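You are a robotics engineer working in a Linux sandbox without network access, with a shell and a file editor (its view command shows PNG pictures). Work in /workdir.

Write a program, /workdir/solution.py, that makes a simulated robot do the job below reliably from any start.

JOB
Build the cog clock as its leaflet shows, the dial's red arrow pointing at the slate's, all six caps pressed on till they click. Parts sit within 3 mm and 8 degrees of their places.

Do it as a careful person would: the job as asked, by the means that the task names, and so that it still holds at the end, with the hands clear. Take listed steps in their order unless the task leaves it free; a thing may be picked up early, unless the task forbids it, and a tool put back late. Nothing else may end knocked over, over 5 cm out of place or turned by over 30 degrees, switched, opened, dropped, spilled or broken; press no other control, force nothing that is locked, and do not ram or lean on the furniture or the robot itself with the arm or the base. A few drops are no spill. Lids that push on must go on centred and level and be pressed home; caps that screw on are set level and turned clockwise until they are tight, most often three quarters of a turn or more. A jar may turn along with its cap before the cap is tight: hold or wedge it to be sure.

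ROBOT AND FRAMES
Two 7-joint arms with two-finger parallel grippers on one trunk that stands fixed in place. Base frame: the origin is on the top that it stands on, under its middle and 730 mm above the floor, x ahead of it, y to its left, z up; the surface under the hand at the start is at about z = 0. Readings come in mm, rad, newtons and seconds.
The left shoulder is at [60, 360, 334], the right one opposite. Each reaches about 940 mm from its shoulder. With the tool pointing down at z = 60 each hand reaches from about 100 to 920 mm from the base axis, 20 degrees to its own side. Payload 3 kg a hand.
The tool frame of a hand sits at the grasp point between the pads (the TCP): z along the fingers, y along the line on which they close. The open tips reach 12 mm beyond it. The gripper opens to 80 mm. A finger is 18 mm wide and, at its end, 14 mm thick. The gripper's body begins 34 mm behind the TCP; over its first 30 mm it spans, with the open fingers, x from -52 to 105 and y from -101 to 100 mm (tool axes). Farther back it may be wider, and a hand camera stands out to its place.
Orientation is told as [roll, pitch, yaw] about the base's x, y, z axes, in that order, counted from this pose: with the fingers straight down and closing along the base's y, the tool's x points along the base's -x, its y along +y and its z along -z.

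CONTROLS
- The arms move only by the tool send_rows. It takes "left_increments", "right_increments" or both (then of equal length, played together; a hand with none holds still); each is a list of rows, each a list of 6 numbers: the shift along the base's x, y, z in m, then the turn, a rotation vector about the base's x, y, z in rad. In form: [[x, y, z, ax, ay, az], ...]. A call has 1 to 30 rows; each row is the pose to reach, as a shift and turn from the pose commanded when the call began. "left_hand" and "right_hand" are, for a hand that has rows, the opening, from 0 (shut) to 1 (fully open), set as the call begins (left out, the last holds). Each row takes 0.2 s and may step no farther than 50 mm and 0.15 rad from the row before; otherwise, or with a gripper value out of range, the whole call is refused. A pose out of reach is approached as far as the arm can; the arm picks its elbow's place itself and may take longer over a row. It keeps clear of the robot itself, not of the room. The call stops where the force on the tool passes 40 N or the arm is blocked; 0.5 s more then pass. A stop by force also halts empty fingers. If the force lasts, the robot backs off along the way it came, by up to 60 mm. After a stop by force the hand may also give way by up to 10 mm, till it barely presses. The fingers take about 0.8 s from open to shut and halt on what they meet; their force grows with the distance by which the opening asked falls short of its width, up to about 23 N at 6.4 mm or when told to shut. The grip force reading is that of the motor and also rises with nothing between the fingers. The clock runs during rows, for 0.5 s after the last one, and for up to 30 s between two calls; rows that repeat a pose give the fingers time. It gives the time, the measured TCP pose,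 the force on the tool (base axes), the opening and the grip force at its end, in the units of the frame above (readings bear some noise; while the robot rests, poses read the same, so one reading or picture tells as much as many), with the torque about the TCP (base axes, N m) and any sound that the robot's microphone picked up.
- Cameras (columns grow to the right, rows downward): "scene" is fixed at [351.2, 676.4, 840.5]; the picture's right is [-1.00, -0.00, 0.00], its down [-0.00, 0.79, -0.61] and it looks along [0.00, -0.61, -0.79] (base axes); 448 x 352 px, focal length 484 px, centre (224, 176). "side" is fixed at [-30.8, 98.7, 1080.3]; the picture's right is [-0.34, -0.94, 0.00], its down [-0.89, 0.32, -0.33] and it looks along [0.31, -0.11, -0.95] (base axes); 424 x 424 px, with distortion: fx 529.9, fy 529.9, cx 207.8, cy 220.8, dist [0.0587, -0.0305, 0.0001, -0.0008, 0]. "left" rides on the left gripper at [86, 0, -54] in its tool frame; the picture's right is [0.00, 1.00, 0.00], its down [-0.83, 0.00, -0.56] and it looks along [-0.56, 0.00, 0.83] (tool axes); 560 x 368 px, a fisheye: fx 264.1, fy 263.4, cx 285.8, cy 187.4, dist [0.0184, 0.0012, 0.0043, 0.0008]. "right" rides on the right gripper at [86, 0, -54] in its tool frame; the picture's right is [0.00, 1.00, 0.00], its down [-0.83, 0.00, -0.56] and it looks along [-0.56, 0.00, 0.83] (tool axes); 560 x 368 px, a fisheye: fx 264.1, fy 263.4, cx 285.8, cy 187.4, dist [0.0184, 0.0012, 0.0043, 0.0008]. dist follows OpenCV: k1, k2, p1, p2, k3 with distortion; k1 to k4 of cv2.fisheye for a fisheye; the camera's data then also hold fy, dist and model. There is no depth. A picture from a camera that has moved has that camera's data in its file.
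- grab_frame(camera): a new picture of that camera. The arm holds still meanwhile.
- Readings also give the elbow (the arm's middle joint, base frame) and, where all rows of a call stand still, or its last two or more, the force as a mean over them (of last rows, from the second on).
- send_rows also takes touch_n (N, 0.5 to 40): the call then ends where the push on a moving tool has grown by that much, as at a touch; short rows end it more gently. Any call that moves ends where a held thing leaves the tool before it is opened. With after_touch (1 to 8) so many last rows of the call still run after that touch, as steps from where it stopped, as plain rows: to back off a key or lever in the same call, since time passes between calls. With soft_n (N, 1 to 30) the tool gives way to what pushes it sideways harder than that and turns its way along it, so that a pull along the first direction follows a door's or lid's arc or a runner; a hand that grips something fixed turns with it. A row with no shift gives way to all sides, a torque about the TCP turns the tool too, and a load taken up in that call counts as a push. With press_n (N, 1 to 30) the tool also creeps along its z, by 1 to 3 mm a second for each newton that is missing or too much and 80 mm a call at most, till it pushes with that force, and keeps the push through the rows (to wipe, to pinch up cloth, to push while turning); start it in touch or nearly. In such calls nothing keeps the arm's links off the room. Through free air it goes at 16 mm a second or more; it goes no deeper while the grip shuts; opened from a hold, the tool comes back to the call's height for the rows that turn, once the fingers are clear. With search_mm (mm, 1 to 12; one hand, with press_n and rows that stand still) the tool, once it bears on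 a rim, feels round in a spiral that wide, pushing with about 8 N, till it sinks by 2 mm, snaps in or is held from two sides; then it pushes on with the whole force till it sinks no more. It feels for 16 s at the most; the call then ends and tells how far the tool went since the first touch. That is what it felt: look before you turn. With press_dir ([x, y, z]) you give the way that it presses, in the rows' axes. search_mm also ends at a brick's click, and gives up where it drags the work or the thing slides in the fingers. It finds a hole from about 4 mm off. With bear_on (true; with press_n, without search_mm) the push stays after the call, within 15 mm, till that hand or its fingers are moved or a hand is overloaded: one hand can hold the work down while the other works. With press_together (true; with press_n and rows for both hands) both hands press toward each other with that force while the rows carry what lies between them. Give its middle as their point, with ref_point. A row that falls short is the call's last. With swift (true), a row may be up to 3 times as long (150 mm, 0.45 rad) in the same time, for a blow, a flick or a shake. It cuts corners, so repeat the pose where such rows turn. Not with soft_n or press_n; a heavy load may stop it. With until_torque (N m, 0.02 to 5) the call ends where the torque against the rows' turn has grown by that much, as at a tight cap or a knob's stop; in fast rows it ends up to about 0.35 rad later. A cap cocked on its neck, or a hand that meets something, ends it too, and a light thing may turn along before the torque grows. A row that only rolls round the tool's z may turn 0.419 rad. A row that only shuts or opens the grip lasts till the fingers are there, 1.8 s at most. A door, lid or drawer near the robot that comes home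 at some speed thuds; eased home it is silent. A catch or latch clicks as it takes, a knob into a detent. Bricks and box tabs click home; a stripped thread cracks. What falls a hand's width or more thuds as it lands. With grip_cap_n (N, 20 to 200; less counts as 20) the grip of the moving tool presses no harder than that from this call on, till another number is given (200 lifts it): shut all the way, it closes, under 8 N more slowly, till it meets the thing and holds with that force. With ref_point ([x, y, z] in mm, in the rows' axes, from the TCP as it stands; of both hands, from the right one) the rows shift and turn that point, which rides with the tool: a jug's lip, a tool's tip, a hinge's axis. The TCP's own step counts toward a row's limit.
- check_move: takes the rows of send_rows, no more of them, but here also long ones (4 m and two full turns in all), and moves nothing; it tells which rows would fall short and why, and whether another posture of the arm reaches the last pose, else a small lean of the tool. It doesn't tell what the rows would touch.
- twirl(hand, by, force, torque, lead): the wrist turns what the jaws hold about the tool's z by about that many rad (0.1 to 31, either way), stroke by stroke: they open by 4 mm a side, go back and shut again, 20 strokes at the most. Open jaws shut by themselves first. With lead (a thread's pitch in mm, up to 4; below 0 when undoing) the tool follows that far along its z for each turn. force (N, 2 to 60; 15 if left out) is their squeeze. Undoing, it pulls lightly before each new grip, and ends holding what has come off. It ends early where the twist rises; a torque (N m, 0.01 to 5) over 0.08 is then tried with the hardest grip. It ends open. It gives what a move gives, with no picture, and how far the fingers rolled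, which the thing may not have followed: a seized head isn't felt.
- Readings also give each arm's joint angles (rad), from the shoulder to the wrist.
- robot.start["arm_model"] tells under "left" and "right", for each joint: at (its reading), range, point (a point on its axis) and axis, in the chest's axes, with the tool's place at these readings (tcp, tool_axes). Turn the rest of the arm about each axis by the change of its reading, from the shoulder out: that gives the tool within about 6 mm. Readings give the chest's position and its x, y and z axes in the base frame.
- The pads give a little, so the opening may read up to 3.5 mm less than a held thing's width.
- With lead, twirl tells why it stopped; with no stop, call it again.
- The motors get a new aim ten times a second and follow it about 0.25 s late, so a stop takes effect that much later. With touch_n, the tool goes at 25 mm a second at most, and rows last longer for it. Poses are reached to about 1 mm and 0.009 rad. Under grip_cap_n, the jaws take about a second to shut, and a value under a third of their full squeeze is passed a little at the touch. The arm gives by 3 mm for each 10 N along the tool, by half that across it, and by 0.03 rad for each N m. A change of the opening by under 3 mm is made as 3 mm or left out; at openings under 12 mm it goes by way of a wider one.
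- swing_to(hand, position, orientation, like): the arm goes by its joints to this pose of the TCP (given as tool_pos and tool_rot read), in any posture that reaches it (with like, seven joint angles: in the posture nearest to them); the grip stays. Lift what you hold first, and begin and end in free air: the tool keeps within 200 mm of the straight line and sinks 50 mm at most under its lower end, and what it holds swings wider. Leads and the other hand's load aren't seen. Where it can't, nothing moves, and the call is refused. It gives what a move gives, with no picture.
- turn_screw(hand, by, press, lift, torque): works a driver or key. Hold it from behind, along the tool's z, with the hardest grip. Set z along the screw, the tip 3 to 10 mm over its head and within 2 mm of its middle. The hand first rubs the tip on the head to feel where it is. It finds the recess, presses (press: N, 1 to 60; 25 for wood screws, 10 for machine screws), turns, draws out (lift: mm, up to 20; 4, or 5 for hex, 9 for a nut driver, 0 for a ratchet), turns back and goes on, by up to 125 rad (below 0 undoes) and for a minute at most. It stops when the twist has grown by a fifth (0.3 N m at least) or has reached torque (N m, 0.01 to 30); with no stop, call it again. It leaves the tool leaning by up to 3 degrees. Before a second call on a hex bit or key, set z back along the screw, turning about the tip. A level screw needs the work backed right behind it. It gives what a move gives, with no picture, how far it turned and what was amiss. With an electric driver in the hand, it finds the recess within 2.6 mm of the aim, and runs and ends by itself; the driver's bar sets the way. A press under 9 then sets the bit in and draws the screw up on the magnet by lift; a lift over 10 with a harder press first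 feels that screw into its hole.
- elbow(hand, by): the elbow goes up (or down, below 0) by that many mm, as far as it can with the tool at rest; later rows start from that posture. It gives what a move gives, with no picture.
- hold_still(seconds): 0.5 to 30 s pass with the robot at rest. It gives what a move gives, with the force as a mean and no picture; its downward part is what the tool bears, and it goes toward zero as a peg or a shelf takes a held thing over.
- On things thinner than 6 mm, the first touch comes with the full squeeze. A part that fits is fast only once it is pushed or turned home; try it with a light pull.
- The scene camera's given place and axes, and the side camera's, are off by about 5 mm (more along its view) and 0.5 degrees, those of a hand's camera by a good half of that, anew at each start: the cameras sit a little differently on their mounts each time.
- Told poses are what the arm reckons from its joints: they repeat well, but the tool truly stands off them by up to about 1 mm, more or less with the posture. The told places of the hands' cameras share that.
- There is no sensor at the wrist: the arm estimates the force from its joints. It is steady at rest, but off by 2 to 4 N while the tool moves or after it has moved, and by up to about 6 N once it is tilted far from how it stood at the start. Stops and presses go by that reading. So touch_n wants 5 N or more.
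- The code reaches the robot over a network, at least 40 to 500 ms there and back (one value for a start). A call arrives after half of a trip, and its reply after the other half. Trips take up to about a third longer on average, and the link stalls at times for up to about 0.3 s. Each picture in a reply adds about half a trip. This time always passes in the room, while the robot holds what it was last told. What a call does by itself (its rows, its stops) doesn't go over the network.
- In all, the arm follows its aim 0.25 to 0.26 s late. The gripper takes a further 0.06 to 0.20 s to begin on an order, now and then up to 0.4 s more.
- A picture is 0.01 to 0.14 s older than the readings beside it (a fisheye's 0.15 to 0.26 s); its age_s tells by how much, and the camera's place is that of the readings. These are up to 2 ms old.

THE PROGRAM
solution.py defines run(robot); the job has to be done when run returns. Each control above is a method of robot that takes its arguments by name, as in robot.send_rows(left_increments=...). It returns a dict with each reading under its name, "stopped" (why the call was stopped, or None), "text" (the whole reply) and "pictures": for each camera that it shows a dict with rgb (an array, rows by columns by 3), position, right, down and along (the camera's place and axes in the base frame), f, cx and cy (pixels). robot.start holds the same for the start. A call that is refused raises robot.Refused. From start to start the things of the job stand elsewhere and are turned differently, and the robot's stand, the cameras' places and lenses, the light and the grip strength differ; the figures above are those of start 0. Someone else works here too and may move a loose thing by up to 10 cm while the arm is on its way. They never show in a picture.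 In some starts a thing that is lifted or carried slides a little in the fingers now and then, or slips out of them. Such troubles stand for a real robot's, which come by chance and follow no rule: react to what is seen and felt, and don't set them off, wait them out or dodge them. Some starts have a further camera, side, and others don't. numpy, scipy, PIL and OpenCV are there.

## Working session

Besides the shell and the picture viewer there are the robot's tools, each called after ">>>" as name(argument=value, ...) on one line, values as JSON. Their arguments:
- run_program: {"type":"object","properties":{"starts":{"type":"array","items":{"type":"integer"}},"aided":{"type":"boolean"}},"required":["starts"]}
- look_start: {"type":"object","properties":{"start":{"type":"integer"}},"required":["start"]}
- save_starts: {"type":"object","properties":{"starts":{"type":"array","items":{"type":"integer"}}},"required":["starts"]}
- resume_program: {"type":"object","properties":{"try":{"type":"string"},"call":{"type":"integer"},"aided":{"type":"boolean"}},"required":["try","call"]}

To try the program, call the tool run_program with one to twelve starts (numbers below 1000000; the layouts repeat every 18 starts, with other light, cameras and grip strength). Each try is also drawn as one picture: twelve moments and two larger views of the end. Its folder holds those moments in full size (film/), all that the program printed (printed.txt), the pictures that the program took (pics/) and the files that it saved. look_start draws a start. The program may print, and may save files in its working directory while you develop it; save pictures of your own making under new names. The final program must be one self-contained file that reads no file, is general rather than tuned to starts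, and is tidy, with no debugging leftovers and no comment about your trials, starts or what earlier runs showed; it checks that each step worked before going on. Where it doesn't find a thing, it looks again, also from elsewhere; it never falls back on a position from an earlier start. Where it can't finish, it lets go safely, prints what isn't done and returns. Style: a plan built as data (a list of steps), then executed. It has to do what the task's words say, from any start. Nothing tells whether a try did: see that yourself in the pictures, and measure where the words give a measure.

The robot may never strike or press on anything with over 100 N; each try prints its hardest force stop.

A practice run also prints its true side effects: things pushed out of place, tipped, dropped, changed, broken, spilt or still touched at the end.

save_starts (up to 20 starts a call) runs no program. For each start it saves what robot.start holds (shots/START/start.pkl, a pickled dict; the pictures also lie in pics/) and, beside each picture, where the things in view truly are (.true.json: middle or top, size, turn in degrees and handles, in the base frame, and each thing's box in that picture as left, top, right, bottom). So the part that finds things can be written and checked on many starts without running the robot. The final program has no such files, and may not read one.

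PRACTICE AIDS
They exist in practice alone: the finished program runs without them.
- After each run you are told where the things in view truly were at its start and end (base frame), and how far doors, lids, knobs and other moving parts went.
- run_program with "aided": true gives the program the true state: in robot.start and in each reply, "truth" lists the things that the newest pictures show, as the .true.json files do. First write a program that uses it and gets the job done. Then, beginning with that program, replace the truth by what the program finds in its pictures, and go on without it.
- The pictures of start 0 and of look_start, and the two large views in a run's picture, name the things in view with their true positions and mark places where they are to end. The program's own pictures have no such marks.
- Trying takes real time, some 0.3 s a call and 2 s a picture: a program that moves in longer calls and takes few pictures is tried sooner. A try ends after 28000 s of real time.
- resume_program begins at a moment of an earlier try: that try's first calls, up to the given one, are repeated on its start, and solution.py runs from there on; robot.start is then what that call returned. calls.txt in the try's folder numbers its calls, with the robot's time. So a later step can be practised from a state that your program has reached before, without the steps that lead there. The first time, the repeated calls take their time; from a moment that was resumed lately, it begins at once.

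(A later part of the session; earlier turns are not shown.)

```bash
cd /workdir && cat dev/src/50_scene.py dev/src/55_recognition.py dev/src/60_room.py
```

```text
# ---------------------------------------------------------------- finding things

LEAFLET_LEAN, LEAFLET_TOP = 63.0, 270.0
ROBOT_BLOCKERS = [(Solid.box(low, high), Pose()) for low, high in [
    ([-52, -52, 0], [52, 52, 60]), ([-130, -34, 60], [78, 34, 145]), ([-28, -28, 60], [28, 28, 600])]]
for _sign in (1, -1):
    ROBOT_BLOCKERS += [(Shape().prism(outline, 0, top).solids[0], Pose([60, 360 * _sign, 0])) for outline, top in [
        (circle(70, 12), 420), ([(-160, -62), (5, -94), (25, -60), (25, 60), (5, 94), (-160, 62)], 22),
        ([(-150, -58), (0, -70), (0, 70), (-150, 58)], 120)]]


class Grid:
    """A level raster of cells about a pose."""

    def __init__(self, frame, low, high, cell):
        self.frame, self.cell = frame, cell
        self.xs, self.ys = (np.arange(a, b, cell) for a, b in zip(low, high))
        self.points = frame @ np.dstack([*np.meshgrid(self.xs, self.ys, indexing="ij"), np.zeros((len(self.xs), len(self.ys)))])

    def at_height(self, z):
        return self.points * [1, 1, 0] + np.multiply.outer(z, Z)

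    def near(self, point, radius):
        return np.linalg.norm((self.points - point)[..., :2], axis=-1) < radius


def rectified(view, points):
    """The tint and light that a view shows at points, and a weight that grows with its sharpness there."""
    pixels, offset = view.project(points), view.pose.pos - points
    sharpness = np.maximum(2e4 * offset[..., 2] / np.linalg.norm(offset, axis=-1) ** 3, 0)
    seen = (sample(np.float32(view.unhidden()), pixels) > 0.99) & view.in_frame(pixels)
    return sample(np.float32(np.dstack([view.tint, view.light])), pixels), seen * sharpness ** 4


def blend(layers):
    """The weighted mean of layers of values; 0 where none has weight."""
    return sum(np.atleast_3d(values) * weight[..., None] for values, weight in layers) / (sum(weight for _, weight in layers)[..., None] + 1e-20)


def standing_out(colours, usable, step):
    """How each cell differs from those around it. Edges that run along the raster, as the board's do, don't count."""
    known, contrasts = np.where(usable[..., None], colours, np.float32(np.nan)), []
    for axis in (0, 1):
        row = np.sort(np.stack([np.roll(known, k * step, axis) for k in range(-5, 6)], axis=-1))
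        middle = np.maximum(np.isfinite(row).sum(axis=-1, keepdims=True) - 1, 0) // 2
        change = np.nan_to_num(known - np.take_along_axis(row, middle, -1)[..., 0])
        contrasts.append(np.dstack([change[..., :2] / 0.085, change[..., 2] / np.where(change[..., 2] > 0, 0.25, 0.7)]))
    first = np.linalg.norm(contrasts[0], axis=2) < np.linalg.norm(contrasts[1], axis=2)
    return np.clip(np.where(first[..., None], *contrasts), -3, 3)


def largest(mask):
    _, labels, stats, _ = cv2.connectedComponentsWithStats(np.uint8(mask))
    return labels == 1 + stats[1:, cv2.CC_STAT_AREA].argmax() if len(stats) > 1 else mask


def rectangle_distance(pose, half, points):
    """How far points lie outside a level rectangle; below 0 inside it."""
    beyond = np.abs((pose.inv @ points)[..., :2]) - half
    return np.linalg.norm(np.maximum(beyond, 0), axis=-1) + np.minimum(beyond.max(axis=-1), 0)


@dataclass(eq=False)
class Spot:
    """Something that lies about and has not been seen from close by: the kinds that it may be, and the room it takes."""
    kinds: list
    middle: np.ndarray
    hull: np.ndarray
    weight: float


@dataclass(eq=False)
class Part:
    """A part whose kind and pose are known."""
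    kind: Kind
    pose: Pose
    weight = 1.0

    @property
    def kinds(self):
        return [self.kind]

    @property
    def middle(self):
        return self.pose @ self.kind.core

    @property
    def hull(self):
        return self.pose @ self.kind.hull

    def carried(self, by):
        return Part(self.kind, by @ self.pose)

    def head_up(self):
        """A spacer is alike at both ends, so the upper one counts as its head."""
        flipped = self.kind.family == "spacer" and self.pose.tilt > 90
        return Part(self.kind, self.pose.turned(turn(self.pose.rot[:, 0], 180), self.middle)) if flipped else self


class Scene:
    """What is known of the board, the slate, the surroundings and the parts."""

    def __init__(self, views):
        self.loose, self.seated, self.slate = [], [], None
        self.find_board(views)
        self.find_surroundings(views)

    @property
    def built(self):
        return [part.carried(self.slate) for part in self.seated]

    def find_board(self, views):
        grid = Grid(Pose(), (-100, -800), (800, 800), 2.5)
        layers = [rectified(view, grid.at_height(BOARD_TOP)) for view in views]
        share = blend([(np.linalg.norm(colours[..., :2], axis=2) < 0.09, weight) for colours, weight in layers])
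        mask = largest(cv2.morphologyEx(np.uint8(share[..., 0] > 0.5), cv2.MORPH_OPEN, np.ones((7, 7))))
        if mask.sum() * grid.cell ** 2 < 5e4:
            raise Trouble("the board is not in sight")
        centre, size, degrees = cv2.minAreaRect(np.float32(grid.points[mask][:, :2]))
        self.board, self.board_half = Pose([*centre, BOARD_TOP], turn(Z, wrap(degrees, 90))), np.sort(size) / 2
        for axis, sign in [(0, -1), (0, 1), (1, -1), (1, 1)] * 2:
            self.fit_board_side(views, axis, sign)
        beside = (self.board_distance(grid.points) > 15) & (self.board_distance(grid.points) < 70)
        self.table_tint = np.median(blend(layers)[beside & (sum(weight for _, weight in layers) > 0)][:, :2], axis=0)

    def fit_board_side(self, views, axis, sign):
        out, side = sign * np.eye(3)[axis], Shape(6.0)
        middle, along = out * self.board_half[axis], np.eye(3)[1 - axis] * self.board_half[1 - axis]
        side.edge(middle - along, middle + along, Z, out, Shape.SMOOTH)
        ways = freedom([10 * self.board.rot @ out], [2 * Z][axis:])
        moved = self.board.inv @ Fit(side, self.board, views, ways, ROBOT_BLOCKERS).refine(6, 4, 3).pose
        outward = (moved @ middle - middle) @ out
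        self.board = self.board @ Pose(out * outward / 2, turn(Z, moved.yaw / 2))
        self.board_half[axis] += outward / 2

    def find_surroundings(self, views):
        """Measures how far the table reaches to each side, and where the leaflet stands behind the board."""
        grid = Grid(self.board, (-520, -760), (420, 760), 3.0)
        table = np.zeros(grid.points.shape[:2], bool)
        for view in views:
            green = (np.linalg.norm(view.tint - self.table_tint, axis=2) < 0.08) & view.unhidden()
            pixels = view.project(grid.at_height(0))
            table |= (sample(np.float32(green), pixels) > 0.9) & view.in_frame(pixels)
        table = cv2.morphologyEx(np.uint8(table), cv2.MORPH_OPEN, np.ones((3, 3))) > 0
        across = grid.ys[table[np.abs(grid.xs) < self.board_half[0]].mean(axis=0) > 0.3]
        along = grid.xs[table[:, np.abs(grid.ys) < self.board_half[1]].mean(axis=1) > 0.15]
        self.table_low, self.table_high = np.array([along.min(), across.min()]), np.array([along.max(), across.max()])
        behind = grid.xs - self.board_half[0]
        covered = largest((table[(behind > 75) & (behind < 120)].mean(axis=0) < 0.2)[None] & (np.abs(grid.ys) < self.board_half[1] + 60))[0]
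        feet = (table[:, covered] * np.where(behind < 75, grid.xs, 0)[:, None]).max(axis=0) + grid.cell
        slope, foot = siegelslopes(np.maximum(feet, self.board_half[0]), grid.ys[covered])
        self.leaflet = self.board @ Pose([foot, 0, -BOARD_TOP], turn(Z, -np.degrees(np.arctan(slope))))
        self.leaflet_span = grid.ys[covered].min(), grid.ys[covered].max()

    def board_distance(self, points):
        return rectangle_distance(self.board, self.board_half, points)

    def ground(self, points, margin=0.0):
        """The height of the table, board or slate under points."""
        height = np.where(self.board_distance(points) < margin, BOARD_TOP, 0.0)
        if self.slate is not None:
            height[rectangle_distance(self.slate, SLATE_HALF, points) < margin] = SLATE_TOP
        return height

    def blockers(self):
        """What may hide the edges of a part."""
        found = [(Solid.box([*-self.board_half + 1, -BOARD_TOP], [*self.board_half - 1, -1]), self.board), *ROBOT_BLOCKERS]
        if self.slate is not None:
            found.append((Solid.box([*-SLATE_HALF + 3, -12], [*SLATE_HALF - 3, -1]), self.slate))
        return found + [(solid, part.pose) for part in self.built for solid in part.kind.shape.solids]

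    def find_slate(self, views):
        """Finds the slate anywhere on the board. Tells whether it was found."""
        grid = Grid(self.board, -self.board_half - 160, self.board_half + 160, 3.0)
        layers = [rectified(view, grid.at_height(SLATE_TOP)) for view in views]
        image = np.float32(blend([(np.where((c[..., 1] > 0.05) & (c[..., 0] < -0.1), 1, -1), weight) for c, weight in layers])[..., 0])
        patch, tries = Grid(Pose(), (-150, -150), (151, 151), grid.cell), []
        for degrees in range(0, 180, 3):
            distance = rectangle_distance(Pose(rot=turn(Z, degrees)), SLATE_HALF, patch.points)
            score = cv2.filter2D(image, -1, np.float32(-np.sign(distance) * (distance > -25) * (distance < 12)))
            tries.append((score.max(), degrees, grid.at_height(SLATE_TOP).reshape(-1, 3)[score.argmax()]))
        _, degrees, centre = max(tries, key=lambda t: t[0])
        fits = [Fit(SLATE, Pose(centre, self.board.rot @ turn(Z, degrees + half)), views, FLAT, play=1) for half in (0, 180)]
        fit = best_fit(fits, 8, 6, 4, 3, 3)
        if fit.share > 0.28:
            self.slate = fit.pose
        return fit.share > 0.28

    def open_ground(self, points):
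        """Which points lie on the table or the board, clear of the slate, the leaflet and the robot."""
        local, paper = (self.board.inv @ points)[..., :2], self.leaflet.inv @ points
        clear = np.all((local > self.table_low + 8) & (local < self.table_high - 8), axis=-1)
        beside = np.maximum(self.leaflet_span[0] - paper[..., 1], paper[..., 1] - self.leaflet_span[1])
        clear &= (paper[..., 0] < -3) | (beside > 10 + paper[..., 0])
        clear &= rectangle_distance(self.slate, SLATE_HALF, points) > 3
        for solid, pose in ROBOT_BLOCKERS:
            clear &= solid.distance(pose.inv @ points) > 2
        return clear

    def spots(self, views, grid):
        """Places in the grid where something lies, each with the kinds of part that it may be."""
        points = grid.at_height(self.ground(grid.points) + 5)
        free, found = self.open_ground(points), []
        layers = [rectified(view, points) for view in views]
        tint = blend(layers)[..., :2]
        for kind in sorted(DISCS, key=lambda kind: -kind.reach):
            radius, size = kind.hull[:, 0].max(), int(55 / grid.cell)
            r = grid.cell * np.hypot(*np.ogrid[-size:size + 1, -size:size + 1])
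            ring, halo = np.abs(r - radius + 5) < 2, np.abs(r - radius - 5) < 2
            match = cv2.filter2D(np.float32(free * kind.colour.likeness(tint)), -1, np.float32(ring / ring.sum() - 0.8 * halo / halo.sum()))
            centre = points.reshape(-1, 3)[match.argmax()]
            if match.max() > 0.3:
                found.append(Spot([kind], centre, kind.hull + centre - 5 * Z, 1.0))
                free &= ~grid.near(centre, radius + 8)
        contrast = blend([(standing_out(colours, free & (weight > 0), round(8 / grid.cell)), weight) for colours, weight in layers])
        strength = np.linalg.norm(contrast, axis=2) * free
        count, labels = cv2.connectedComponents(np.uint8(strength > 0.8))
        for label in range(1, count):
            blob = labels == label
            if blob.sum() * grid.cell ** 2 > 40 and strength[blob].max() > 1.1:
                core = blob & (strength >= np.median(strength[blob]))
                bright = contrast[core][:, 2].mean() > -0.3
                likeness = [kind.colour.likeness(tint[core]).mean() * (kind.colour is not (BLACK if bright else PEARL)) for kind in SMALL]
                if max(likeness) > 0.15:
                    kinds, cells = [kind for kind, like in zip(SMALL, likeness) if like > 0.7 * max(likeness)], points[blob]
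                    hull = np.vstack([cells[::2] + Z * (z - 5) for z in np.arange(max(kind.height for kind in kinds), 0, -8)])
                    weight = max(likeness) * min(1, len(cells) * grid.cell ** 2 / 150)
                    found.append(Spot(kinds, points[core].mean(axis=0), hull, weight))
        return found




# ---------------------------------------------------------------- telling parts and their poses


def resting_turns(kind):
    """The rotations at which the round body of a part may rest on level ground."""
    if kind in DISCS:
        return [turn(Z, yaw) for yaw in np.arange(0, kind.period, 12) if yaw == 0 or kind.family == "wheel"]
    lying = [turn(Z, yaw) @ turn(X, 90) for yaw in range(0, 360 if kind.family == "cap" else 180, 20)]
    return [np.eye(3), *lying] + [turn(X, 180)] * (kind.family == "cap")


def settled(kind, rot, middle, ground):
    """The pose at which a part, turned so and with its hub over the middle, touches the ground."""
    pose = Pose(middle - rot @ kind.core, rot)
    hull = pose @ kind.hull
    return pose.shifted(Z * np.max(ground(hull) - hull[:, 2]))


def part_fit(kind, pose, views, ways, blockers=(), play=0.8, doubt=0.0):
    return Fit(kind.shape, pose, views, ways, blockers, None if kind.family == "dial" else kind.colour, play, doubt)


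def body_fits(scene, kind, middle, views):
    """The best fits of a part without its blade: flat on each level nearby, or leaning on a step between two."""
    around = middle + np.c_[circle(kind.reach + 6), np.zeros(24)]
    levels, uphill = np.unique(scene.ground(around)), (around - middle).T @ scene.ground(around)
    body = replace(kind, shape=hub(kind.hub, kind.height), hull=drum(kind.hub, 0, kind.height)) if kind.family == "hand" else kind
    flat = [(settled(body, rot, middle, lambda _: level), FLAT, 0.02 * (rot[2, 2] < 0.9)) for level in levels for rot in resting_turns(kind)]
    leans = [turn(np.cross(uphill, Z), degrees) for degrees in ((10, 20) if kind in DISCS else (15, 30, 45)) if len(levels) > 1]
    leaning = [(settled(body, lean @ rot, middle, lambda _: level), FREE, 0.05) for level in levels[:-1] for lean in leans for rot in resting_turns(kind)]
    fits = [part_fit(body, pose, views, ways, scene.blockers(), doubt=doubt).seek(10) for pose, ways, doubt in flat + leaning]
    return best((fit.refine(4, 3, 3, 2).judge() for fit in best(fits, 12)), 4)


def spun_fits(kind, fit):
    """The best fits of a dial or hand among all its turns about the axis that a fit has found."""
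    flips = [np.eye(3)] + [turn(X, 180)] * (kind.family == "hand")
    poses = [fit.pose.turned(fit.pose.rot @ turn(Z, yaw) @ flip @ fit.pose.rot.T, fit.pose @ kind.core) for yaw in range(0, 360, 6) for flip in flips]
    fits = best((part_fit(kind, pose, fit.views[-1:], fit.ways, fit.blockers).judge(2.5) for pose in poses), 3)
    return [part_fit(kind, spun.pose, fit.views, fit.ways, fit.blockers, doubt=fit.doubt).refine(5, 4, 3, 2).judge() for spun in fits]


def convincing(kind, fit):
    return fit.share > (0.27 if kind.colour.dark else 0.38)


def recognise(scene, kinds, middle, views):
    """The part that the views show near the middle, or None."""
    found = []
    for kind in kinds:
        fits = body_fits(scene, kind, middle, views)
        if kind.period == 360:
            fits = [spun for fit in fits[:2] for spun in spun_fits(kind, fit)]
        fits += [part_fit(kind, fit.pose, views, FREE, fit.blockers, doubt=0.05).refine(5, 4, 3, 3, 2, 2).judge() for fit in best(fits, 3)]
        for fit in fits:
            hull = fit.pose @ kind.hull
            if convincing(kind, fit) and np.min(hull[:, 2] - scene.ground(hull, -4)) > -4:
                found.append((fit.net, Part(kind, fit.pose)))
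    return max(found, key=lambda entry: entry[0])[1].head_up() if found else None
# ---------------------------------------------------------------- keeping clear


def hand_boxes(opening, berth=0.0):
    """The fingers and the body of the hand, the body widened by the berth."""
    return np.array(finger_boxes(opening) + [(low - berth * (X + Y), high + berth * (X + Y)) for low, high in BODY_BOXES])


def boxes_gaps(boxes, points):
    """How far each point lies outside all of the boxes."""
    beyond = np.maximum(boxes[:, 0] - points[:, None], points[:, None] - boxes[:, 1])
    return (np.linalg.norm(np.maximum(beyond, 0), axis=-1) + np.minimum(beyond.max(axis=-1), 0)).min(axis=1)


def box_points(boxes, spacing):
    """Points along the edges of boxes."""
    points = []
    for low, high in boxes:
        lattice = np.array(list(product(*(np.linspace(a, b, int((b - a) / spacing) + 2) for a, b in zip(low, high)))))
        points.append(lattice[((lattice == low) | (lattice == high)).sum(axis=1) >= 2])
    return np.vstack(points)


@cache
def hand_points(opening):
    return box_points(hand_boxes(opening), 45)


def placed(poses, points):
    """The points as each of the poses carries them."""
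    return np.einsum("nij,kj->nki", [pose.rot for pose in poses], points) + np.array([pose.pos for pose in poses])[:, None]


def solids_gap(solids, points):
    return np.min([solid.distance(pose.inv @ points) for solid, pose in solids], axis=0)


def outline_points(pose, half):
    corners = np.c_[half * [[1, 1], [-1, 1], [-1, -1], [1, -1]], [0] * 4]
    return pose @ np.vstack([np.linspace(a, b, int(np.linalg.norm(b - a) / 6)) for a, b in zip(corners, np.roll(corners, 1, axis=0))])


class Room:
    """What a hand has to keep clear of: the ground, walls and leaflet, and things as points with margins."""

    def __init__(self, scene, aim=None):
        self.ground = scene.ground
        face = np.array([-np.sin(np.radians(LEAFLET_LEAN)), 0, np.cos(np.radians(LEAFLET_LEAN))])
        low, high = scene.leaflet_span
        leaflet = Solid([face, Z, -Y, Y], [6 * face, LEAFLET_TOP * Z, (low - 10) * Y, (high + 10) * Y])
        walls = [Solid([Y], [scene.table_low[1] * Y]), Solid([-X], [scene.table_high[0] * X])]
        self.solids = [(leaflet, scene.leaflet)] + [(wall, scene.board) for wall in walls]
        pins = np.vstack([np.linspace([x, y, 0], [x, y, height], height // 4) for x, y, height in PINS.values()])
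        clouds = [(outline_points(scene.board, scene.board_half + 1), 0), (outline_points(scene.slate, SLATE_HALF + 1), 0),
                  (scene.slate @ (pins - 2.5 * Z), 2.5), *((part.hull, 0) for part in scene.built),
                  *((thing.hull, 0 if thing is aim else 1.5) for thing in scene.loose)]
        self.points = np.vstack([points for points, _ in clouds])
        self.margins = np.concatenate([[margin] * len(points) for points, margin in clouds])

    def floor_gaps(self, poses, points):
        """For each pose: how far the points that it carries stay above the ground."""
        points = placed(poses, points)
        return (points[..., 2] - self.ground(points, 1.5)).min(axis=1)

    def wall_gaps(self, poses, balls):
        """For each pose: how far the hand and the balls of the arm stay from the walls and the leaflet."""
        hand = solids_gap(self.solids, placed(poses, hand_points(80))).min(axis=1)
        return np.minimum(hand, (solids_gap(self.solids, balls) - Linkage.RADII).min(axis=1))

    def thing_gap(self, pose, boxes, frame=Pose(), limit=25.0):
        """How far boxes, given in a frame on the tool, stay from the things."""
        points = (pose @ frame).inv @ self.points
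        near = np.all((points > boxes[:, 0].min(axis=0) - limit) & (points < boxes[:, 1].max(axis=0) + limit), axis=1)
        return (boxes_gaps(boxes, points[near]) - self.margins[near]).min(initial=limit)

    def gap(self, poses, opening, load=None):
        """How far the hand, and the load in it, stay from the ground and the things in all of these poses."""
        gaps = [self.floor_gaps(poses, hand_points(opening)).min()] + [self.thing_gap(pose, hand_boxes(opening, 4)) for pose in poses]
        if load:
            box = np.array([[load.kind.hull.min(axis=0), load.kind.hull.max(axis=0)]])
            gaps += [self.floor_gaps(poses, load.hull[::5]).min()] + [self.thing_gap(pose, box, load.pose) for pose in poses]
        return min(gaps)

    def clear_way(self, poses, opening, margin, _arm=None):
        """The poses if the hand keeps the margin in all of them, else None."""
        return poses if all(self.gap([pose], opening) > margin for pose in reversed(poses)) else None

    def passable(self, arm, way):
        return (self.gap([way[0], *in_steps(way[0], way, 12, 6)], round(arm.opening), arm.load) > 8
                and self.wall_gaps(way, arm.linkage.balls(arm.linkage.solve(way)[0])).min() > 4)


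def robot_gaps(poses):
    """For each pose: how far the hand stays from the robot's post and the feet of its arms."""
    return solids_gap(ROBOT_BLOCKERS, placed(poses, hand_points(24))).min(axis=1)


def strain(arm, room, poses):
    """For each pose: a cost that grows as the arm nears its limits, the robot or the walls; infinite past them."""
    postures, slack = arm.linkage.solve(poses)
    balls = arm.linkage.balls(postures)
    hand, walls = robot_gaps(poses), room.wall_gaps(poses, balls)
    links = (solids_gap(ROBOT_BLOCKERS, balls[:, 2:]) - Linkage.RADII[2:]).min(axis=1)
    cost = 80 * np.maximum(0.28 - slack, 0) + 1.5 * np.maximum(45 - hand, 0) + 0.5 * np.maximum(40 - links, 0) + np.maximum(30 - walls, 0)
    return np.where((slack > 0.01) & (hand > 15) & (links > -15) & (walls > 8), cost, np.inf)


def crossings(arm, goal):
    """Ways to the goal as the joints would swing: directly, with both ends drawn away from the robot, and by the middle."""
    leave, enter = (pose.shifted(X * max(0, 300 - pose.pos[0])) for pose in (arm.aim, goal))
    end, first, last, middle = arm.linkage.solve([goal, leave, enter, Pose([400, 100 * SIDES[arm.side], 220], TOOL_DOWN)])[0]
    first[6] = arm.posture[6] + wrap(first[6] - arm.posture[6], 2 * np.pi)
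    middle[6] = (first[6] + last[6]) / 2
    for start, via, finish in (arm.aim, [arm.posture, end], goal), (leave, [first, last], enter), (leave, [first, middle, last], enter):
        postures = np.vstack([np.linspace(a, b, int(np.abs(b - a).max() / 0.1) + 2) for a, b in zip(via, via[1:])])
        yield [arm.aim, *in_steps(arm.aim, [start, *arm.linkage.poses(postures)[1:-1], finish, goal], 50, 10)]


def routes(arm, room, goal):
    """Free ways to the goal, each as low as it can be: up to some height, by a ramp or straight, across, and down."""
    for across, slope in product(crossings(arm, goal), (0.5, 100)):
        run = np.cumsum([0] + [np.linalg.norm((b.pos - a.pos)[:2]) for a, b in zip(across, across[1:])])
        line = np.linspace(arm.aim.pos[2], goal.pos[2], len(across))
        ceiling = 15 + np.minimum(line[0] + slope * (run + 3), line[-1] + slope * (run[-1] - run + 3))
        for floor in [0] + [height for height in (50, 70, 90, 110, 130, 160, 200, 260) if height > line.min()]:
            way = [Pose([*pose.pos[:2], z], pose.rot) for pose, z in zip(across, np.minimum(np.maximum(line, floor), ceiling))]
            body = robot_gaps(way)
            if body.min() > min(30, body[0], body[-1]) - 2 and (room is None or room.passable(arm, way)):
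                yield way
                break
```

```bash
cd /workdir && cat dev/src/65_grasps.py dev/src/70_robot.py dev/src/80_builder.py dev/src/90_plan.py
```

```text
# ---------------------------------------------------------------- ways to hold a part

OPENING = 27
PITCH_RANGE = (-33, 52)


@cache
def hub_places(kind, pitch, sideways):
    """Places between the pads for the middle of the hub, at this pitch of the tool to its axis, as (cost, place)."""
    line = np.linspace(-kind.core, kind.core, 41) @ tool_rot(0, pitch)
    places = []
    for x, z in product((-6, -3, 0, 3, 6) if sideways else (0,), np.arange(-3.5, 23, 1.5 if sideways else 1)):
        points = line + [x, 0, z]
        covered = (np.abs(points[:, 0]) < 8.5) & (np.abs(points[:, 2] - 3) < 9)
        length = covered.mean() * kind.height
        if length > 3.5:
            places.append((2 * max(0, 7 - length) + 0.5 * abs(x) + 0.2 * np.linalg.norm(line[covered].mean(axis=0)), np.array([x, 0, z])))
    return sorted(places, key=lambda entry: entry[0])


def approaches(part, pitches, aligned):
    """Spins about the part's axis, and pitches to it, for fingers that close across the hub about level.

    The given pitches count from the part's axis if aligned, else from the vertical.
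    """
    down = part.pose.rot.T @ -Z
    for spin in bearing(down) + np.arange(0, 360, 15):
        x, y, z = turn(Z, -spin) @ down
        if abs(y) < 0.52:
            yield from ((spin, round(pitch + (not aligned) * np.degrees(np.arctan2(-x, -z))), pitch) for pitch in pitches)


def holds(room, part, spin, pitch, sideways):
    """Tool poses with the hub between the pads that are clear of the ground and of the part's brim, as (cost, pose)."""
    kind, rot = part.kind, part.pose.rot @ tool_rot(spin, pitch)
    places = hub_places(kind, pitch, sideways)
    poses = [looking(part.middle, rot, place) for _, place in places]
    fingers = np.array(finger_boxes(2 * kind.hub) + finger_boxes(OPENING))
    for (cost, _), pose, floor in zip(places, poses, room.floor_gaps(poses, hand_points(OPENING))):
        if floor > 1 and boxes_gaps(fingers, (pose.inv @ part.pose) @ kind.brim).min(initial=9) > 1.2:
            yield cost + max(0, 2.4 - floor), pose


def way_in(pose, back=30):
    return [pose.shifted(-distance * pose.axis) for distance in np.linspace(back, 0, 4)]


def set_down(load):
    """The best way to put a load down on level ground at the origin, upright if it can be, as (cost, tool pose)."""
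    kind, ways = load.kind, [(np.inf, None)]
    pitch = np.degrees(np.arctan2(load.pose.axis[0], -load.pose.axis[2]))
    tipping = np.degrees(np.arctan2(kind.hub, kind.height / 2))
    for rest, cost in (0, 0), (90, 60), (-90, 60), (180, 0 if kind.family == "spacer" else 120):
        lying, wanted = abs(rest) == 90, wrap(pitch + rest)
        lean = abs(wanted - np.clip(wanted, *PITCH_RANGE))
        tool = looking(np.zeros(3), tool_rot(0, np.clip(wanted, *PITCH_RANGE)), load.middle)
        height = max(-(tool @ load.hull)[:, 2].min(), 1.5 - (tool @ hand_points(OPENING))[:, 2].min())
        fall = height - (kind.hub if lying else kind.height / 2)
        if lean < 0.65 * (90 - tipping if lying else tipping) and fall < 5:
            ways.append((cost + 0.4 * lean + 3 * fall, tool.shifted(height * Z)))
    return min(ways, key=lambda way: way[0])
# ---------------------------------------------------------------- moving about

GATES = {side: Pose([410, 200 * sign, 230], TOOL_DOWN) for side, sign in SIDES.items()}
PARKED = {side: Pose([340, 390 * sign, 430], TOOL_DOWN) for side, sign in SIDES.items()}

# Where each camera goes to survey the table: its position, and the tool's yaw and pitch.
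SURVEY = {"left": [((420, 280, 330), 0, 34), ((420, 20, 300), 0, 34), ((330, 60, 260), -46, 26), ((190, 150, 330), -90, 34)],
          "right": [((420, -330, 330), 0, 34), ((420, -90, 300), 0, 34), ((330, -100, 260), 46, 26), ((190, -190, 330), 90, 34),
                    ((220, 100, 300), 90, 26)]}


class Robot:
    """Both arms, with the scene that they work in."""

    def __init__(self, robot):
        self.arms = [Arm(robot, side) for side in SIDES]
        self.scene = self.busy = None

    def room(self):
        return Room(self.scene) if self.scene else None

    def travel(self, arm, goal, then=()):
        """Takes the hand to the goal if there is a way there, and on through the later poses. Tells whether there was."""
        if self.busy is not arm:
            self.park()
            self.busy = arm
            arm.swing_to(GATES[arm.side])
        arm.raise_elbow()
        for way in routes(arm, self.room(), goal):
            if arm.reaches([*way, goal, *then]):
                if not all(arm.move(leg) for leg in (way[:1], way, [goal]) if len(leg) > 1 or arm.aim.gap(leg[0])[0] > 2):
                    raise Trouble(f"the {arm.side} arm was stopped on its way")
                return True
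        return False

    def park(self):
        """Takes the busy arm out of the other's way."""
        arm = self.busy
        if arm:
            if not self.travel(arm, GATES[arm.side]):
                raise Trouble(f"the {arm.side} arm finds no way back")
            arm.swing_to(PARKED[arm.side])
            self.busy = None

    def draw_back(self):
        """Brings the open hands up and away from wherever they stood."""
        for arm in self.arms:
            arm.move([Pose([min(arm.pose.pos[0], 450), arm.pose.pos[1], max(arm.pose.pos[2], 330)], arm.pose.rot)], **{arm.side + "_hand": 1})
            arm.swing_to(PARKED[arm.side])

    def go_to_best(self, options, arms):
        """Starts on the cheapest option that an arm can follow, and returns the arm and the option's poses.

        An option is (cost, pose, plan): the pose is about where it ends, and plan(arm) gives its poses or None.
        """
        room, ends, ranked = self.room(), [pose for _, pose, _ in options], []
        for arm in arms if options else ():
            detour = [0.03 * arm.aim.gap(end)[1] if arm is self.busy else 8 for end in ends]
            astray = [0.05 * max(0, 100 - SIDES[arm.side] * end.pos[1]) for end in ends]
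            costs = strain(arm, room, ends) + detour + astray + [cost for cost, _, _ in options]
            ranked += [(cost, plan, arm) for cost, (_, _, plan) in zip(costs, options) if np.isfinite(cost)]
        plans = ((arm, plan(arm)) for _, plan, arm in sorted(ranked, key=lambda entry: entry[0]))
        for arm, poses in islice(((arm, poses) for arm, poses in plans if poses), 40):
            if self.travel(arm, poses[0], poses[1:]):
                return arm, poses
        return None, None

    def survey(self):
        """Pictures of the whole table."""
        views = []
        for arm in self.arms:
            own = []
            for position, yaw, pitch in SURVEY[arm.side]:
                if self.travel(arm, looking(np.array(position), tool_rot(yaw, pitch), CAMERA_MOUNT.pos)):
                    own.append(arm.look())
            if own and not self.scene:
                arm.board_tint = commonest_tint(np.vstack([view.board_tint() for view in own]))
                for view in own:
                    view.tint -= arm.board_tint
            views += own
        return views

    def close_look(self, point, earlier=()):
        """A picture of the point from close by, and from another side than the earlier ones."""
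        room, blockers, options = self.room(), self.scene.blockers(), []
        for yaw, pitch, (cost, at) in product(range(0, 360, 20), (0, 25, 48), [(0, (10, 0, 62)), (8, (60, 0, 80)), (20, (40, 0, 135))]):
            pose = looking(point, tool_rot(yaw, pitch), at)
            eye = pose @ CAMERA_MOUNT.pos
            alike = sum(max(0, 50 - angle(eye - point, view.pose.pos - point)) for view in earlier)
            hidden = sum(solid.hides(frame.inv @ (point + np.c_[circle(9, 6), [-3] * 6]), frame.inv @ eye).mean() for solid, frame in blockers[:10])
            options.append((cost + 0.15 * pitch + alike + 40 * hidden, pose, partial(room.clear_way, [pose], 80, 10)))
        arm, _ = self.go_to_best(options, self.arms)
        if not arm:
            raise Trouble("no hand can look there")
        if arm.opening < 60:
            arm.grip(80)
        return arm.look()




# ---------------------------------------------------------------- the work


@dataclass(frozen=True)
class Step:
    """A part, the pin that it goes on, and its turn from the slate's arrow, anticlockwise in degrees."""
    part: str
    pin: str
    yaw: float = 0.0

    @property
    def kind(self):
        return KINDS[self.part]


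HOVER = 8.0


class Builder(Robot):
    """Finds parts, takes them up and puts them on their pins."""

    def take_stock(self):
        views = self.survey()
        self.scene = scene = self.scene or Scene(views)
        if not scene.find_slate(views) and not scene.slate:
            raise Trouble("the slate is not in sight")
        scene.loose = scene.spots(views, Grid(scene.board, scene.table_low, scene.table_high, 2.0))

    def examine(self, spot, kinds):
        """Looks at a spot from two sides, and notes the part that is there or that none is."""
        first = self.close_look(spot.middle)
        part = recognise(self.scene, kinds, spot.middle, [first, self.close_look(spot.middle, [first])])
        self.scene.loose.remove(spot)
        if part:
            apart = [np.linalg.norm((part.hull - thing.middle)[:, :2], axis=1).min() > 4 for thing in self.scene.loose]
            self.scene.loose = [*compress(self.scene.loose, apart), part]
        return part

    def find(self, kind):
        for round_ in range(3):
            if round_ or not self.scene:
                self.take_stock()
            near = self.busy.aim.pos if self.busy else self.scene.slate.pos
            for thing in sorted(self.scene.loose, key=lambda t: (isinstance(t, Spot), np.linalg.norm(t.middle - near) - 1000 * t.weight)):
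                if thing in self.scene.loose and (kind in thing.kinds or round_ == 2):
                    part = thing if isinstance(thing, Part) else self.examine(thing, list({kind, *thing.kinds}))
                    if part and part.kind is kind:
                        return part
        raise Trouble(f"no {kind.name} is to be found")

    def place_of(self, step):
        """The step's part at its place, in the slate's frame."""
        x, y, _ = PINS[step.pin]
        below = sum(part.kind.height for part in self.scene.seated if np.hypot(*(part.pose.pos[:2] - (x, y))) < 1)
        return Part(step.kind, Pose([x, y, below], turn(Z, step.yaw)))

    def seatings(self, step, load):
        """The tool's ways down the pin with this load, one for each turn at which the part looks the same."""
        place = self.place_of(step).pose
        rise = Z * (PINS[step.pin][2] - place.pos[2] + HOVER)
        ends = [self.scene.slate @ place @ Pose(rot=turn(Z, yaw)) @ load.pose.inv for yaw in np.arange(0, 360, step.kind.period or 15)]
        return [[end.shifted(rise), end] for end in ends]

    def can_seat(self, arm, room, step, load):
        ways = self.seatings(step, load)
        costs = strain(arm, room, [way[-1] for way in ways])
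        return any(cost < 25 and room.clear_way(way, OPENING, 1.5) for cost, way in zip(costs, ways))

    def grasps_to_seat(self, part, step):
        """Options of taking the part so that it can go straight onto its pin."""
        def plan(choices, arm):
            ways = (room.clear_way(way_in(pose), OPENING, 1) for _, pose in choices)
            return next((way for way in ways if way and self.can_seat(arm, room, step, part.carried(way[-1].inv))), None)

        room = Room(self.scene, part)
        if part.pose.tilt < (30 if part.kind in DISCS else 6):
            for spin, pitch, _ in approaches(part, (0, 12, -12, 25), aligned=True):
                if choices := sorted(holds(room, part, spin, pitch, sideways=False), key=lambda choice: choice[0]):
                    yield choices[0][0] + 0.6 * abs(pitch), choices[0][1], partial(plan, choices)

    def grasps_to_shift(self, part):
        """Options of taking the part so that it can be put down elsewhere, as nearly upright as may be."""
        def plan(choices, _arm):
            return next(filter(None, (room.clear_way(way_in(pose), OPENING, 1) for _, pose in choices)), None)

        room = Room(self.scene, part)
        for spin, pitch, lean in approaches(part, (-34, -30, -22, -12, 0, 15, 30, 40, 46, 50, 53, 56), aligned=False):
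            choices = [(cost + set_down(part.carried(pose.inv))[0], pose) for cost, pose in holds(room, part, spin, pitch, sideways=True)]
            if choices := sorted((choice for choice in choices if np.isfinite(choice[0])), key=lambda choice: choice[0])[:10]:
                yield choices[0][0] + 0.05 * abs(lean), choices[0][1], partial(plan, choices)

    def take(self, part, options):
        """Takes the part up by the best of the options. Returns the arm that holds it, or None if none will do."""
        arm, way = self.go_to_best(list(options), self.arms)
        if not arm:
            return None
        kind = part.kind
        arm.grip(OPENING)
        fit = part_fit(kind, part.pose, [arm.look()], freedom([3 * X, 3 * Y], [2 * Z]), self.scene.blockers(), play=0)
        self.scene.loose.remove(part)
        if not convincing(kind, fit.seek(4).refine(3, 2, 2).judge()):
            raise Trouble(f"the {kind.name} is no longer where it was")
        self.scene.loose.append(spot := Spot([kind], part.middle, part.hull, 2.0))
        part = Part(kind, fit.pose)
        way = [pose.shifted((part.middle - spot.middle) * (X + Y)) for pose in way]
        arm.move(way[:1])
        if not arm.move(way[1:], touch_n=9) and arm.pose.gap(way[-1])[0] > 2:
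            arm.move(way[:1])
            raise Trouble(f"the fingers met something on their way to the {kind.name}")
        arm.grip(0)
        if abs(arm.opening - 2 * kind.hub + 1) > 2:
            arm.grip(OPENING)
            arm.move(way[:1])
            raise Trouble(f"the fingers did not close on the hub of the {kind.name}")
        self.scene.loose.remove(spot)
        held = part.carried(arm.pose.inv)
        arm.load = Part(kind, held.pose.turned(swing(held.pose.axis, held.pose.axis * (X + Z)), held.middle).shifted(-held.middle * Y))
        arm.move([arm.aim.shifted(25 * Z)], stride=12)
        return arm

    def free_places(self, kind, near):
        """Points on level ground with room around them for a part and for the fingers."""
        scene = self.scene
        points = Grid(scene.board, scene.table_low, scene.table_high, 20.0).points.reshape(-1, 3)
        points[:, 2] = scene.ground(points)
        around = points[:, None] + np.c_[circle(kind.reach + 30, 12), np.zeros(12)]
        points = points[np.all(scene.open_ground(around) & (scene.ground(around) == around[..., 2]), axis=1)]
        things = self.room().points
        space = np.array([np.linalg.norm((things - point)[:, :2], axis=1).min() for point in points]) - kind.reach
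        costs = 0.02 * np.linalg.norm(points - near, axis=1) + 0.5 * np.maximum(60 - space, 0) + 0.2 * np.maximum(np.abs(points[:, 0] - 390) - 110, 0)
        return [(costs[i], points[i]) for i in np.argsort(costs)[:40] if space[i] > 15]

    def put_aside(self, arm):
        """Puts the load down at a free place, upright if it can be."""
        room, load, (_, tool) = self.room(), arm.load, set_down(arm.load)
        if not tool:
            raise Trouble(f"the {load.kind.name} can't be put down as it is held")
        options = []
        for (cost, point), yaw in product(self.free_places(load.kind, arm.aim.pos), range(0, 360, 30)):
            end = Pose(point, turn(Z, yaw)) @ tool
            options.append((cost, end, partial(room.clear_way, [end.shifted(25 * Z), end], OPENING, 1)))
        _, way = self.go_to_best(options, [arm])
        if not way:
            raise Trouble(f"there is no place to put the {load.kind.name} down")
        arm.move([way[-1].shifted(-0.5 * Z)], touch_n=6)
        part = load.carried(arm.pose)
        arm.let_go(OPENING + 8)
        self.scene.loose.append(Spot([part.kind], part.middle, part.hull, 2.0))
        arm.move([way_in(arm.aim.shifted(10 * Z), 35)[0]], stride=12)

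    def check_load(self, arm, view):
        """Sees how the load sits in the fingers."""
        kind, tool = arm.load.kind, view.tool
        pose, (x, y, z) = tool @ arm.load.pose, tool.rot.T
        spin = [6 * pose.axis] if kind.period else []
        firm = part_fit(kind, pose, [view], freedom([2 * x, 0.5 * y, 0.4 * z], [0.5 * y, *spin]), play=0).refine(5, 4, 3, 2, 2).judge()
        guesses = [pose.turned(turn(y, degrees), tool.pos + 8 * z).shifted(-sunk * Z) for degrees in (-14, 0, 14) for sunk in (0, 3)]
        slid = best_fit([part_fit(kind, guess, [view], freedom([3 * x, 0.5 * y, 3 * z], [10 * y, *spin]), play=0, doubt=0.08) for guess in guesses], 6, 5, 4, 3, 2, 2)
        fit = best([firm, slid], 1)[0]
        self.debug_load(arm, view, firm, slid)
        if fit.share > 0.2:
            arm.load = Part(kind, tool.inv @ fit.pose)

    def check_slate(self, view, load=None):
        """The slate's pose as this view has it. The slate's place on the board is brought up to date as well."""
        scene = self.scene
        parts = scene.built + [load] * bool(load)
        blockers = [(solid, part.pose) for part in parts for solid in part.kind.shape.solids]
        guesses = [Fit(SLATE, scene.slate.turned(turn(Z, yaw)), [view], FLAT, blockers).seek(8) for yaw in (-2, 0, 2)]
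        rough = best_fit(guesses, 6, 4, 3)
        fit = Fit(SLATE, rough.pose, [view], freedom([3 * X, 3 * Y, Z], [0.4 * X, 0.4 * Y, Z]), blockers).refine(4, 3, 2, 2).judge()
        self.debug_slate(view, fit)
        if fit.share < 0.25:
            scene.loose = []
            raise Trouble("the slate is no longer where it was")
        scene.slate = Pose([*fit.pose.pos[:2], SLATE_TOP], turn(Z, fit.pose.yaw))
        return fit.pose

    def push_on(self, arm, end, search):
        """Lowers the load over the pin to the end pose. Tells whether it got there, and for a cap whether it clicked."""
        is_cap = arm.load.kind.family == "cap"
        arm.sounds = ""
        arm.move([end.shifted(-0.5 * Z)], touch_n=12)
        if search and arm.pose.pos[2] > end.pos[2] + 4:
            arm.send([arm.aim] * 5, press_n=8, search_mm=4, press_dir=[0, 0, -1])
        if arm.pose.pos[2] > end.pos[2] + (5 if is_cap else 2):
            return False
        for force in (20, 30):
            if is_cap and "snap" not in arm.sounds:
                arm.send([arm.aim] * 6, press_n=force, press_dir=[0, 0, -1])
        return not is_cap or "snap" in arm.sounds

    def seat(self, arm, step):
        """Puts the load on its pin and lets go of it."""
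        room = self.room()
        options = [(cost, way[-1], partial(room.clear_way, way, OPENING, margin)) for margin, cost in ((1.5, 0), (0, 30)) for way in self.seatings(step, arm.load)]
        if not self.go_to_best(options, [arm])[0]:
            raise Trouble(f"the {step.part} can't be brought to its pin as it is held")
        for search in (False, False, True):
            view = arm.look()
            self.check_load(arm, view)
            seen = self.check_slate(view, arm.load.carried(view.tool))
            error = (seen @ PINS[step.pin] - self.scene.slate @ PINS[step.pin]) * (X + Y)
            above, end = (pose.shifted(error) for pose in min(self.seatings(step, arm.load), key=lambda way: arm.aim.gap(way[0])[1]))
            if self.room().gap([end], OPENING) < -0.5:
                raise Trouble(f"the {step.part} has slid too far in the fingers")
            arm.move([above])
            if done := self.push_on(arm, end, search):
                arm.let_go(OPENING)
            arm.move([Pose([*arm.aim.pos[:2], above.pos[2] + 10 * done], arm.aim.rot)], stride=12)
            if done:
                return
        raise Trouble(f"the {step.part} does not go onto its pin")

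    def confirm(self, arm, step):
        """Sees that the part sits at its place."""
        view, place = arm.look(), self.place_of(step)
        seen = self.check_slate(view, place.carried(self.scene.slate)) @ place.pose
        ways = freedom([0.4 * X, 0.4 * Y, 3 * Z], [8 * Z] if step.kind.period else [])
        fit = part_fit(step.kind, seen, [view], ways, self.scene.blockers(), play=0).refine(6, 4, 3, 2, 2).judge()
        self.debug_confirm(step, view, seen, fit)
        self.scene.seated.append(place)

    def recover(self):
        """Brings the busy hand clear, and puts down what it still holds."""
        arm = self.busy
        if arm:
            if arm.load and arm.opening < arm.load.kind.hub:
                arm.load = None
            arm.move([arm.aim.shifted(30 * Z)], stride=12)
            if arm.load:
                self.put_aside(arm)

    def carry_out(self, step):
        for _ in range(8):
            try:
                part = self.find(step.kind)
                if arm := self.take(part, self.grasps_to_seat(part, step)):
                    self.seat(arm, step)
                    return self.confirm(arm, step)
                if not (arm := self.take(part, self.grasps_to_shift(part))):
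                    raise Trouble(f"no hand can get at the {step.part}")
                self.put_aside(arm)
            except Trouble as trouble:
                print(f"{step.part}: {trouble}"); log("  TROUBLE", trouble)
                self.recover()
        raise Trouble(f"the {step.part} could not be put on the {step.pin} pin")


PLAN = [
    Step("big steel wheel", "lower right"),
    Step("big brass wheel", "upper left"),
    Step("tall spacer", "centre"),
    Step("middle spacer", "upper right"),
    Step("short spacer", "left"),
    Step("short spacer", "right"),
    Step("teal wheel", "right"),
    Step("copper wheel", "left"),
    Step("small brass wheel", "upper right"),
    Step("cap", "lower right"),
    Step("cap", "upper left"),
    Step("cap", "left"),
    Step("cap", "right"),
    Step("cap", "upper right"),
    Step("dial", "centre"),
    Step("hour hand", "centre", 57.5),
    Step("minute hand", "centre", -60),
    Step("cap", "centre"),
]
```

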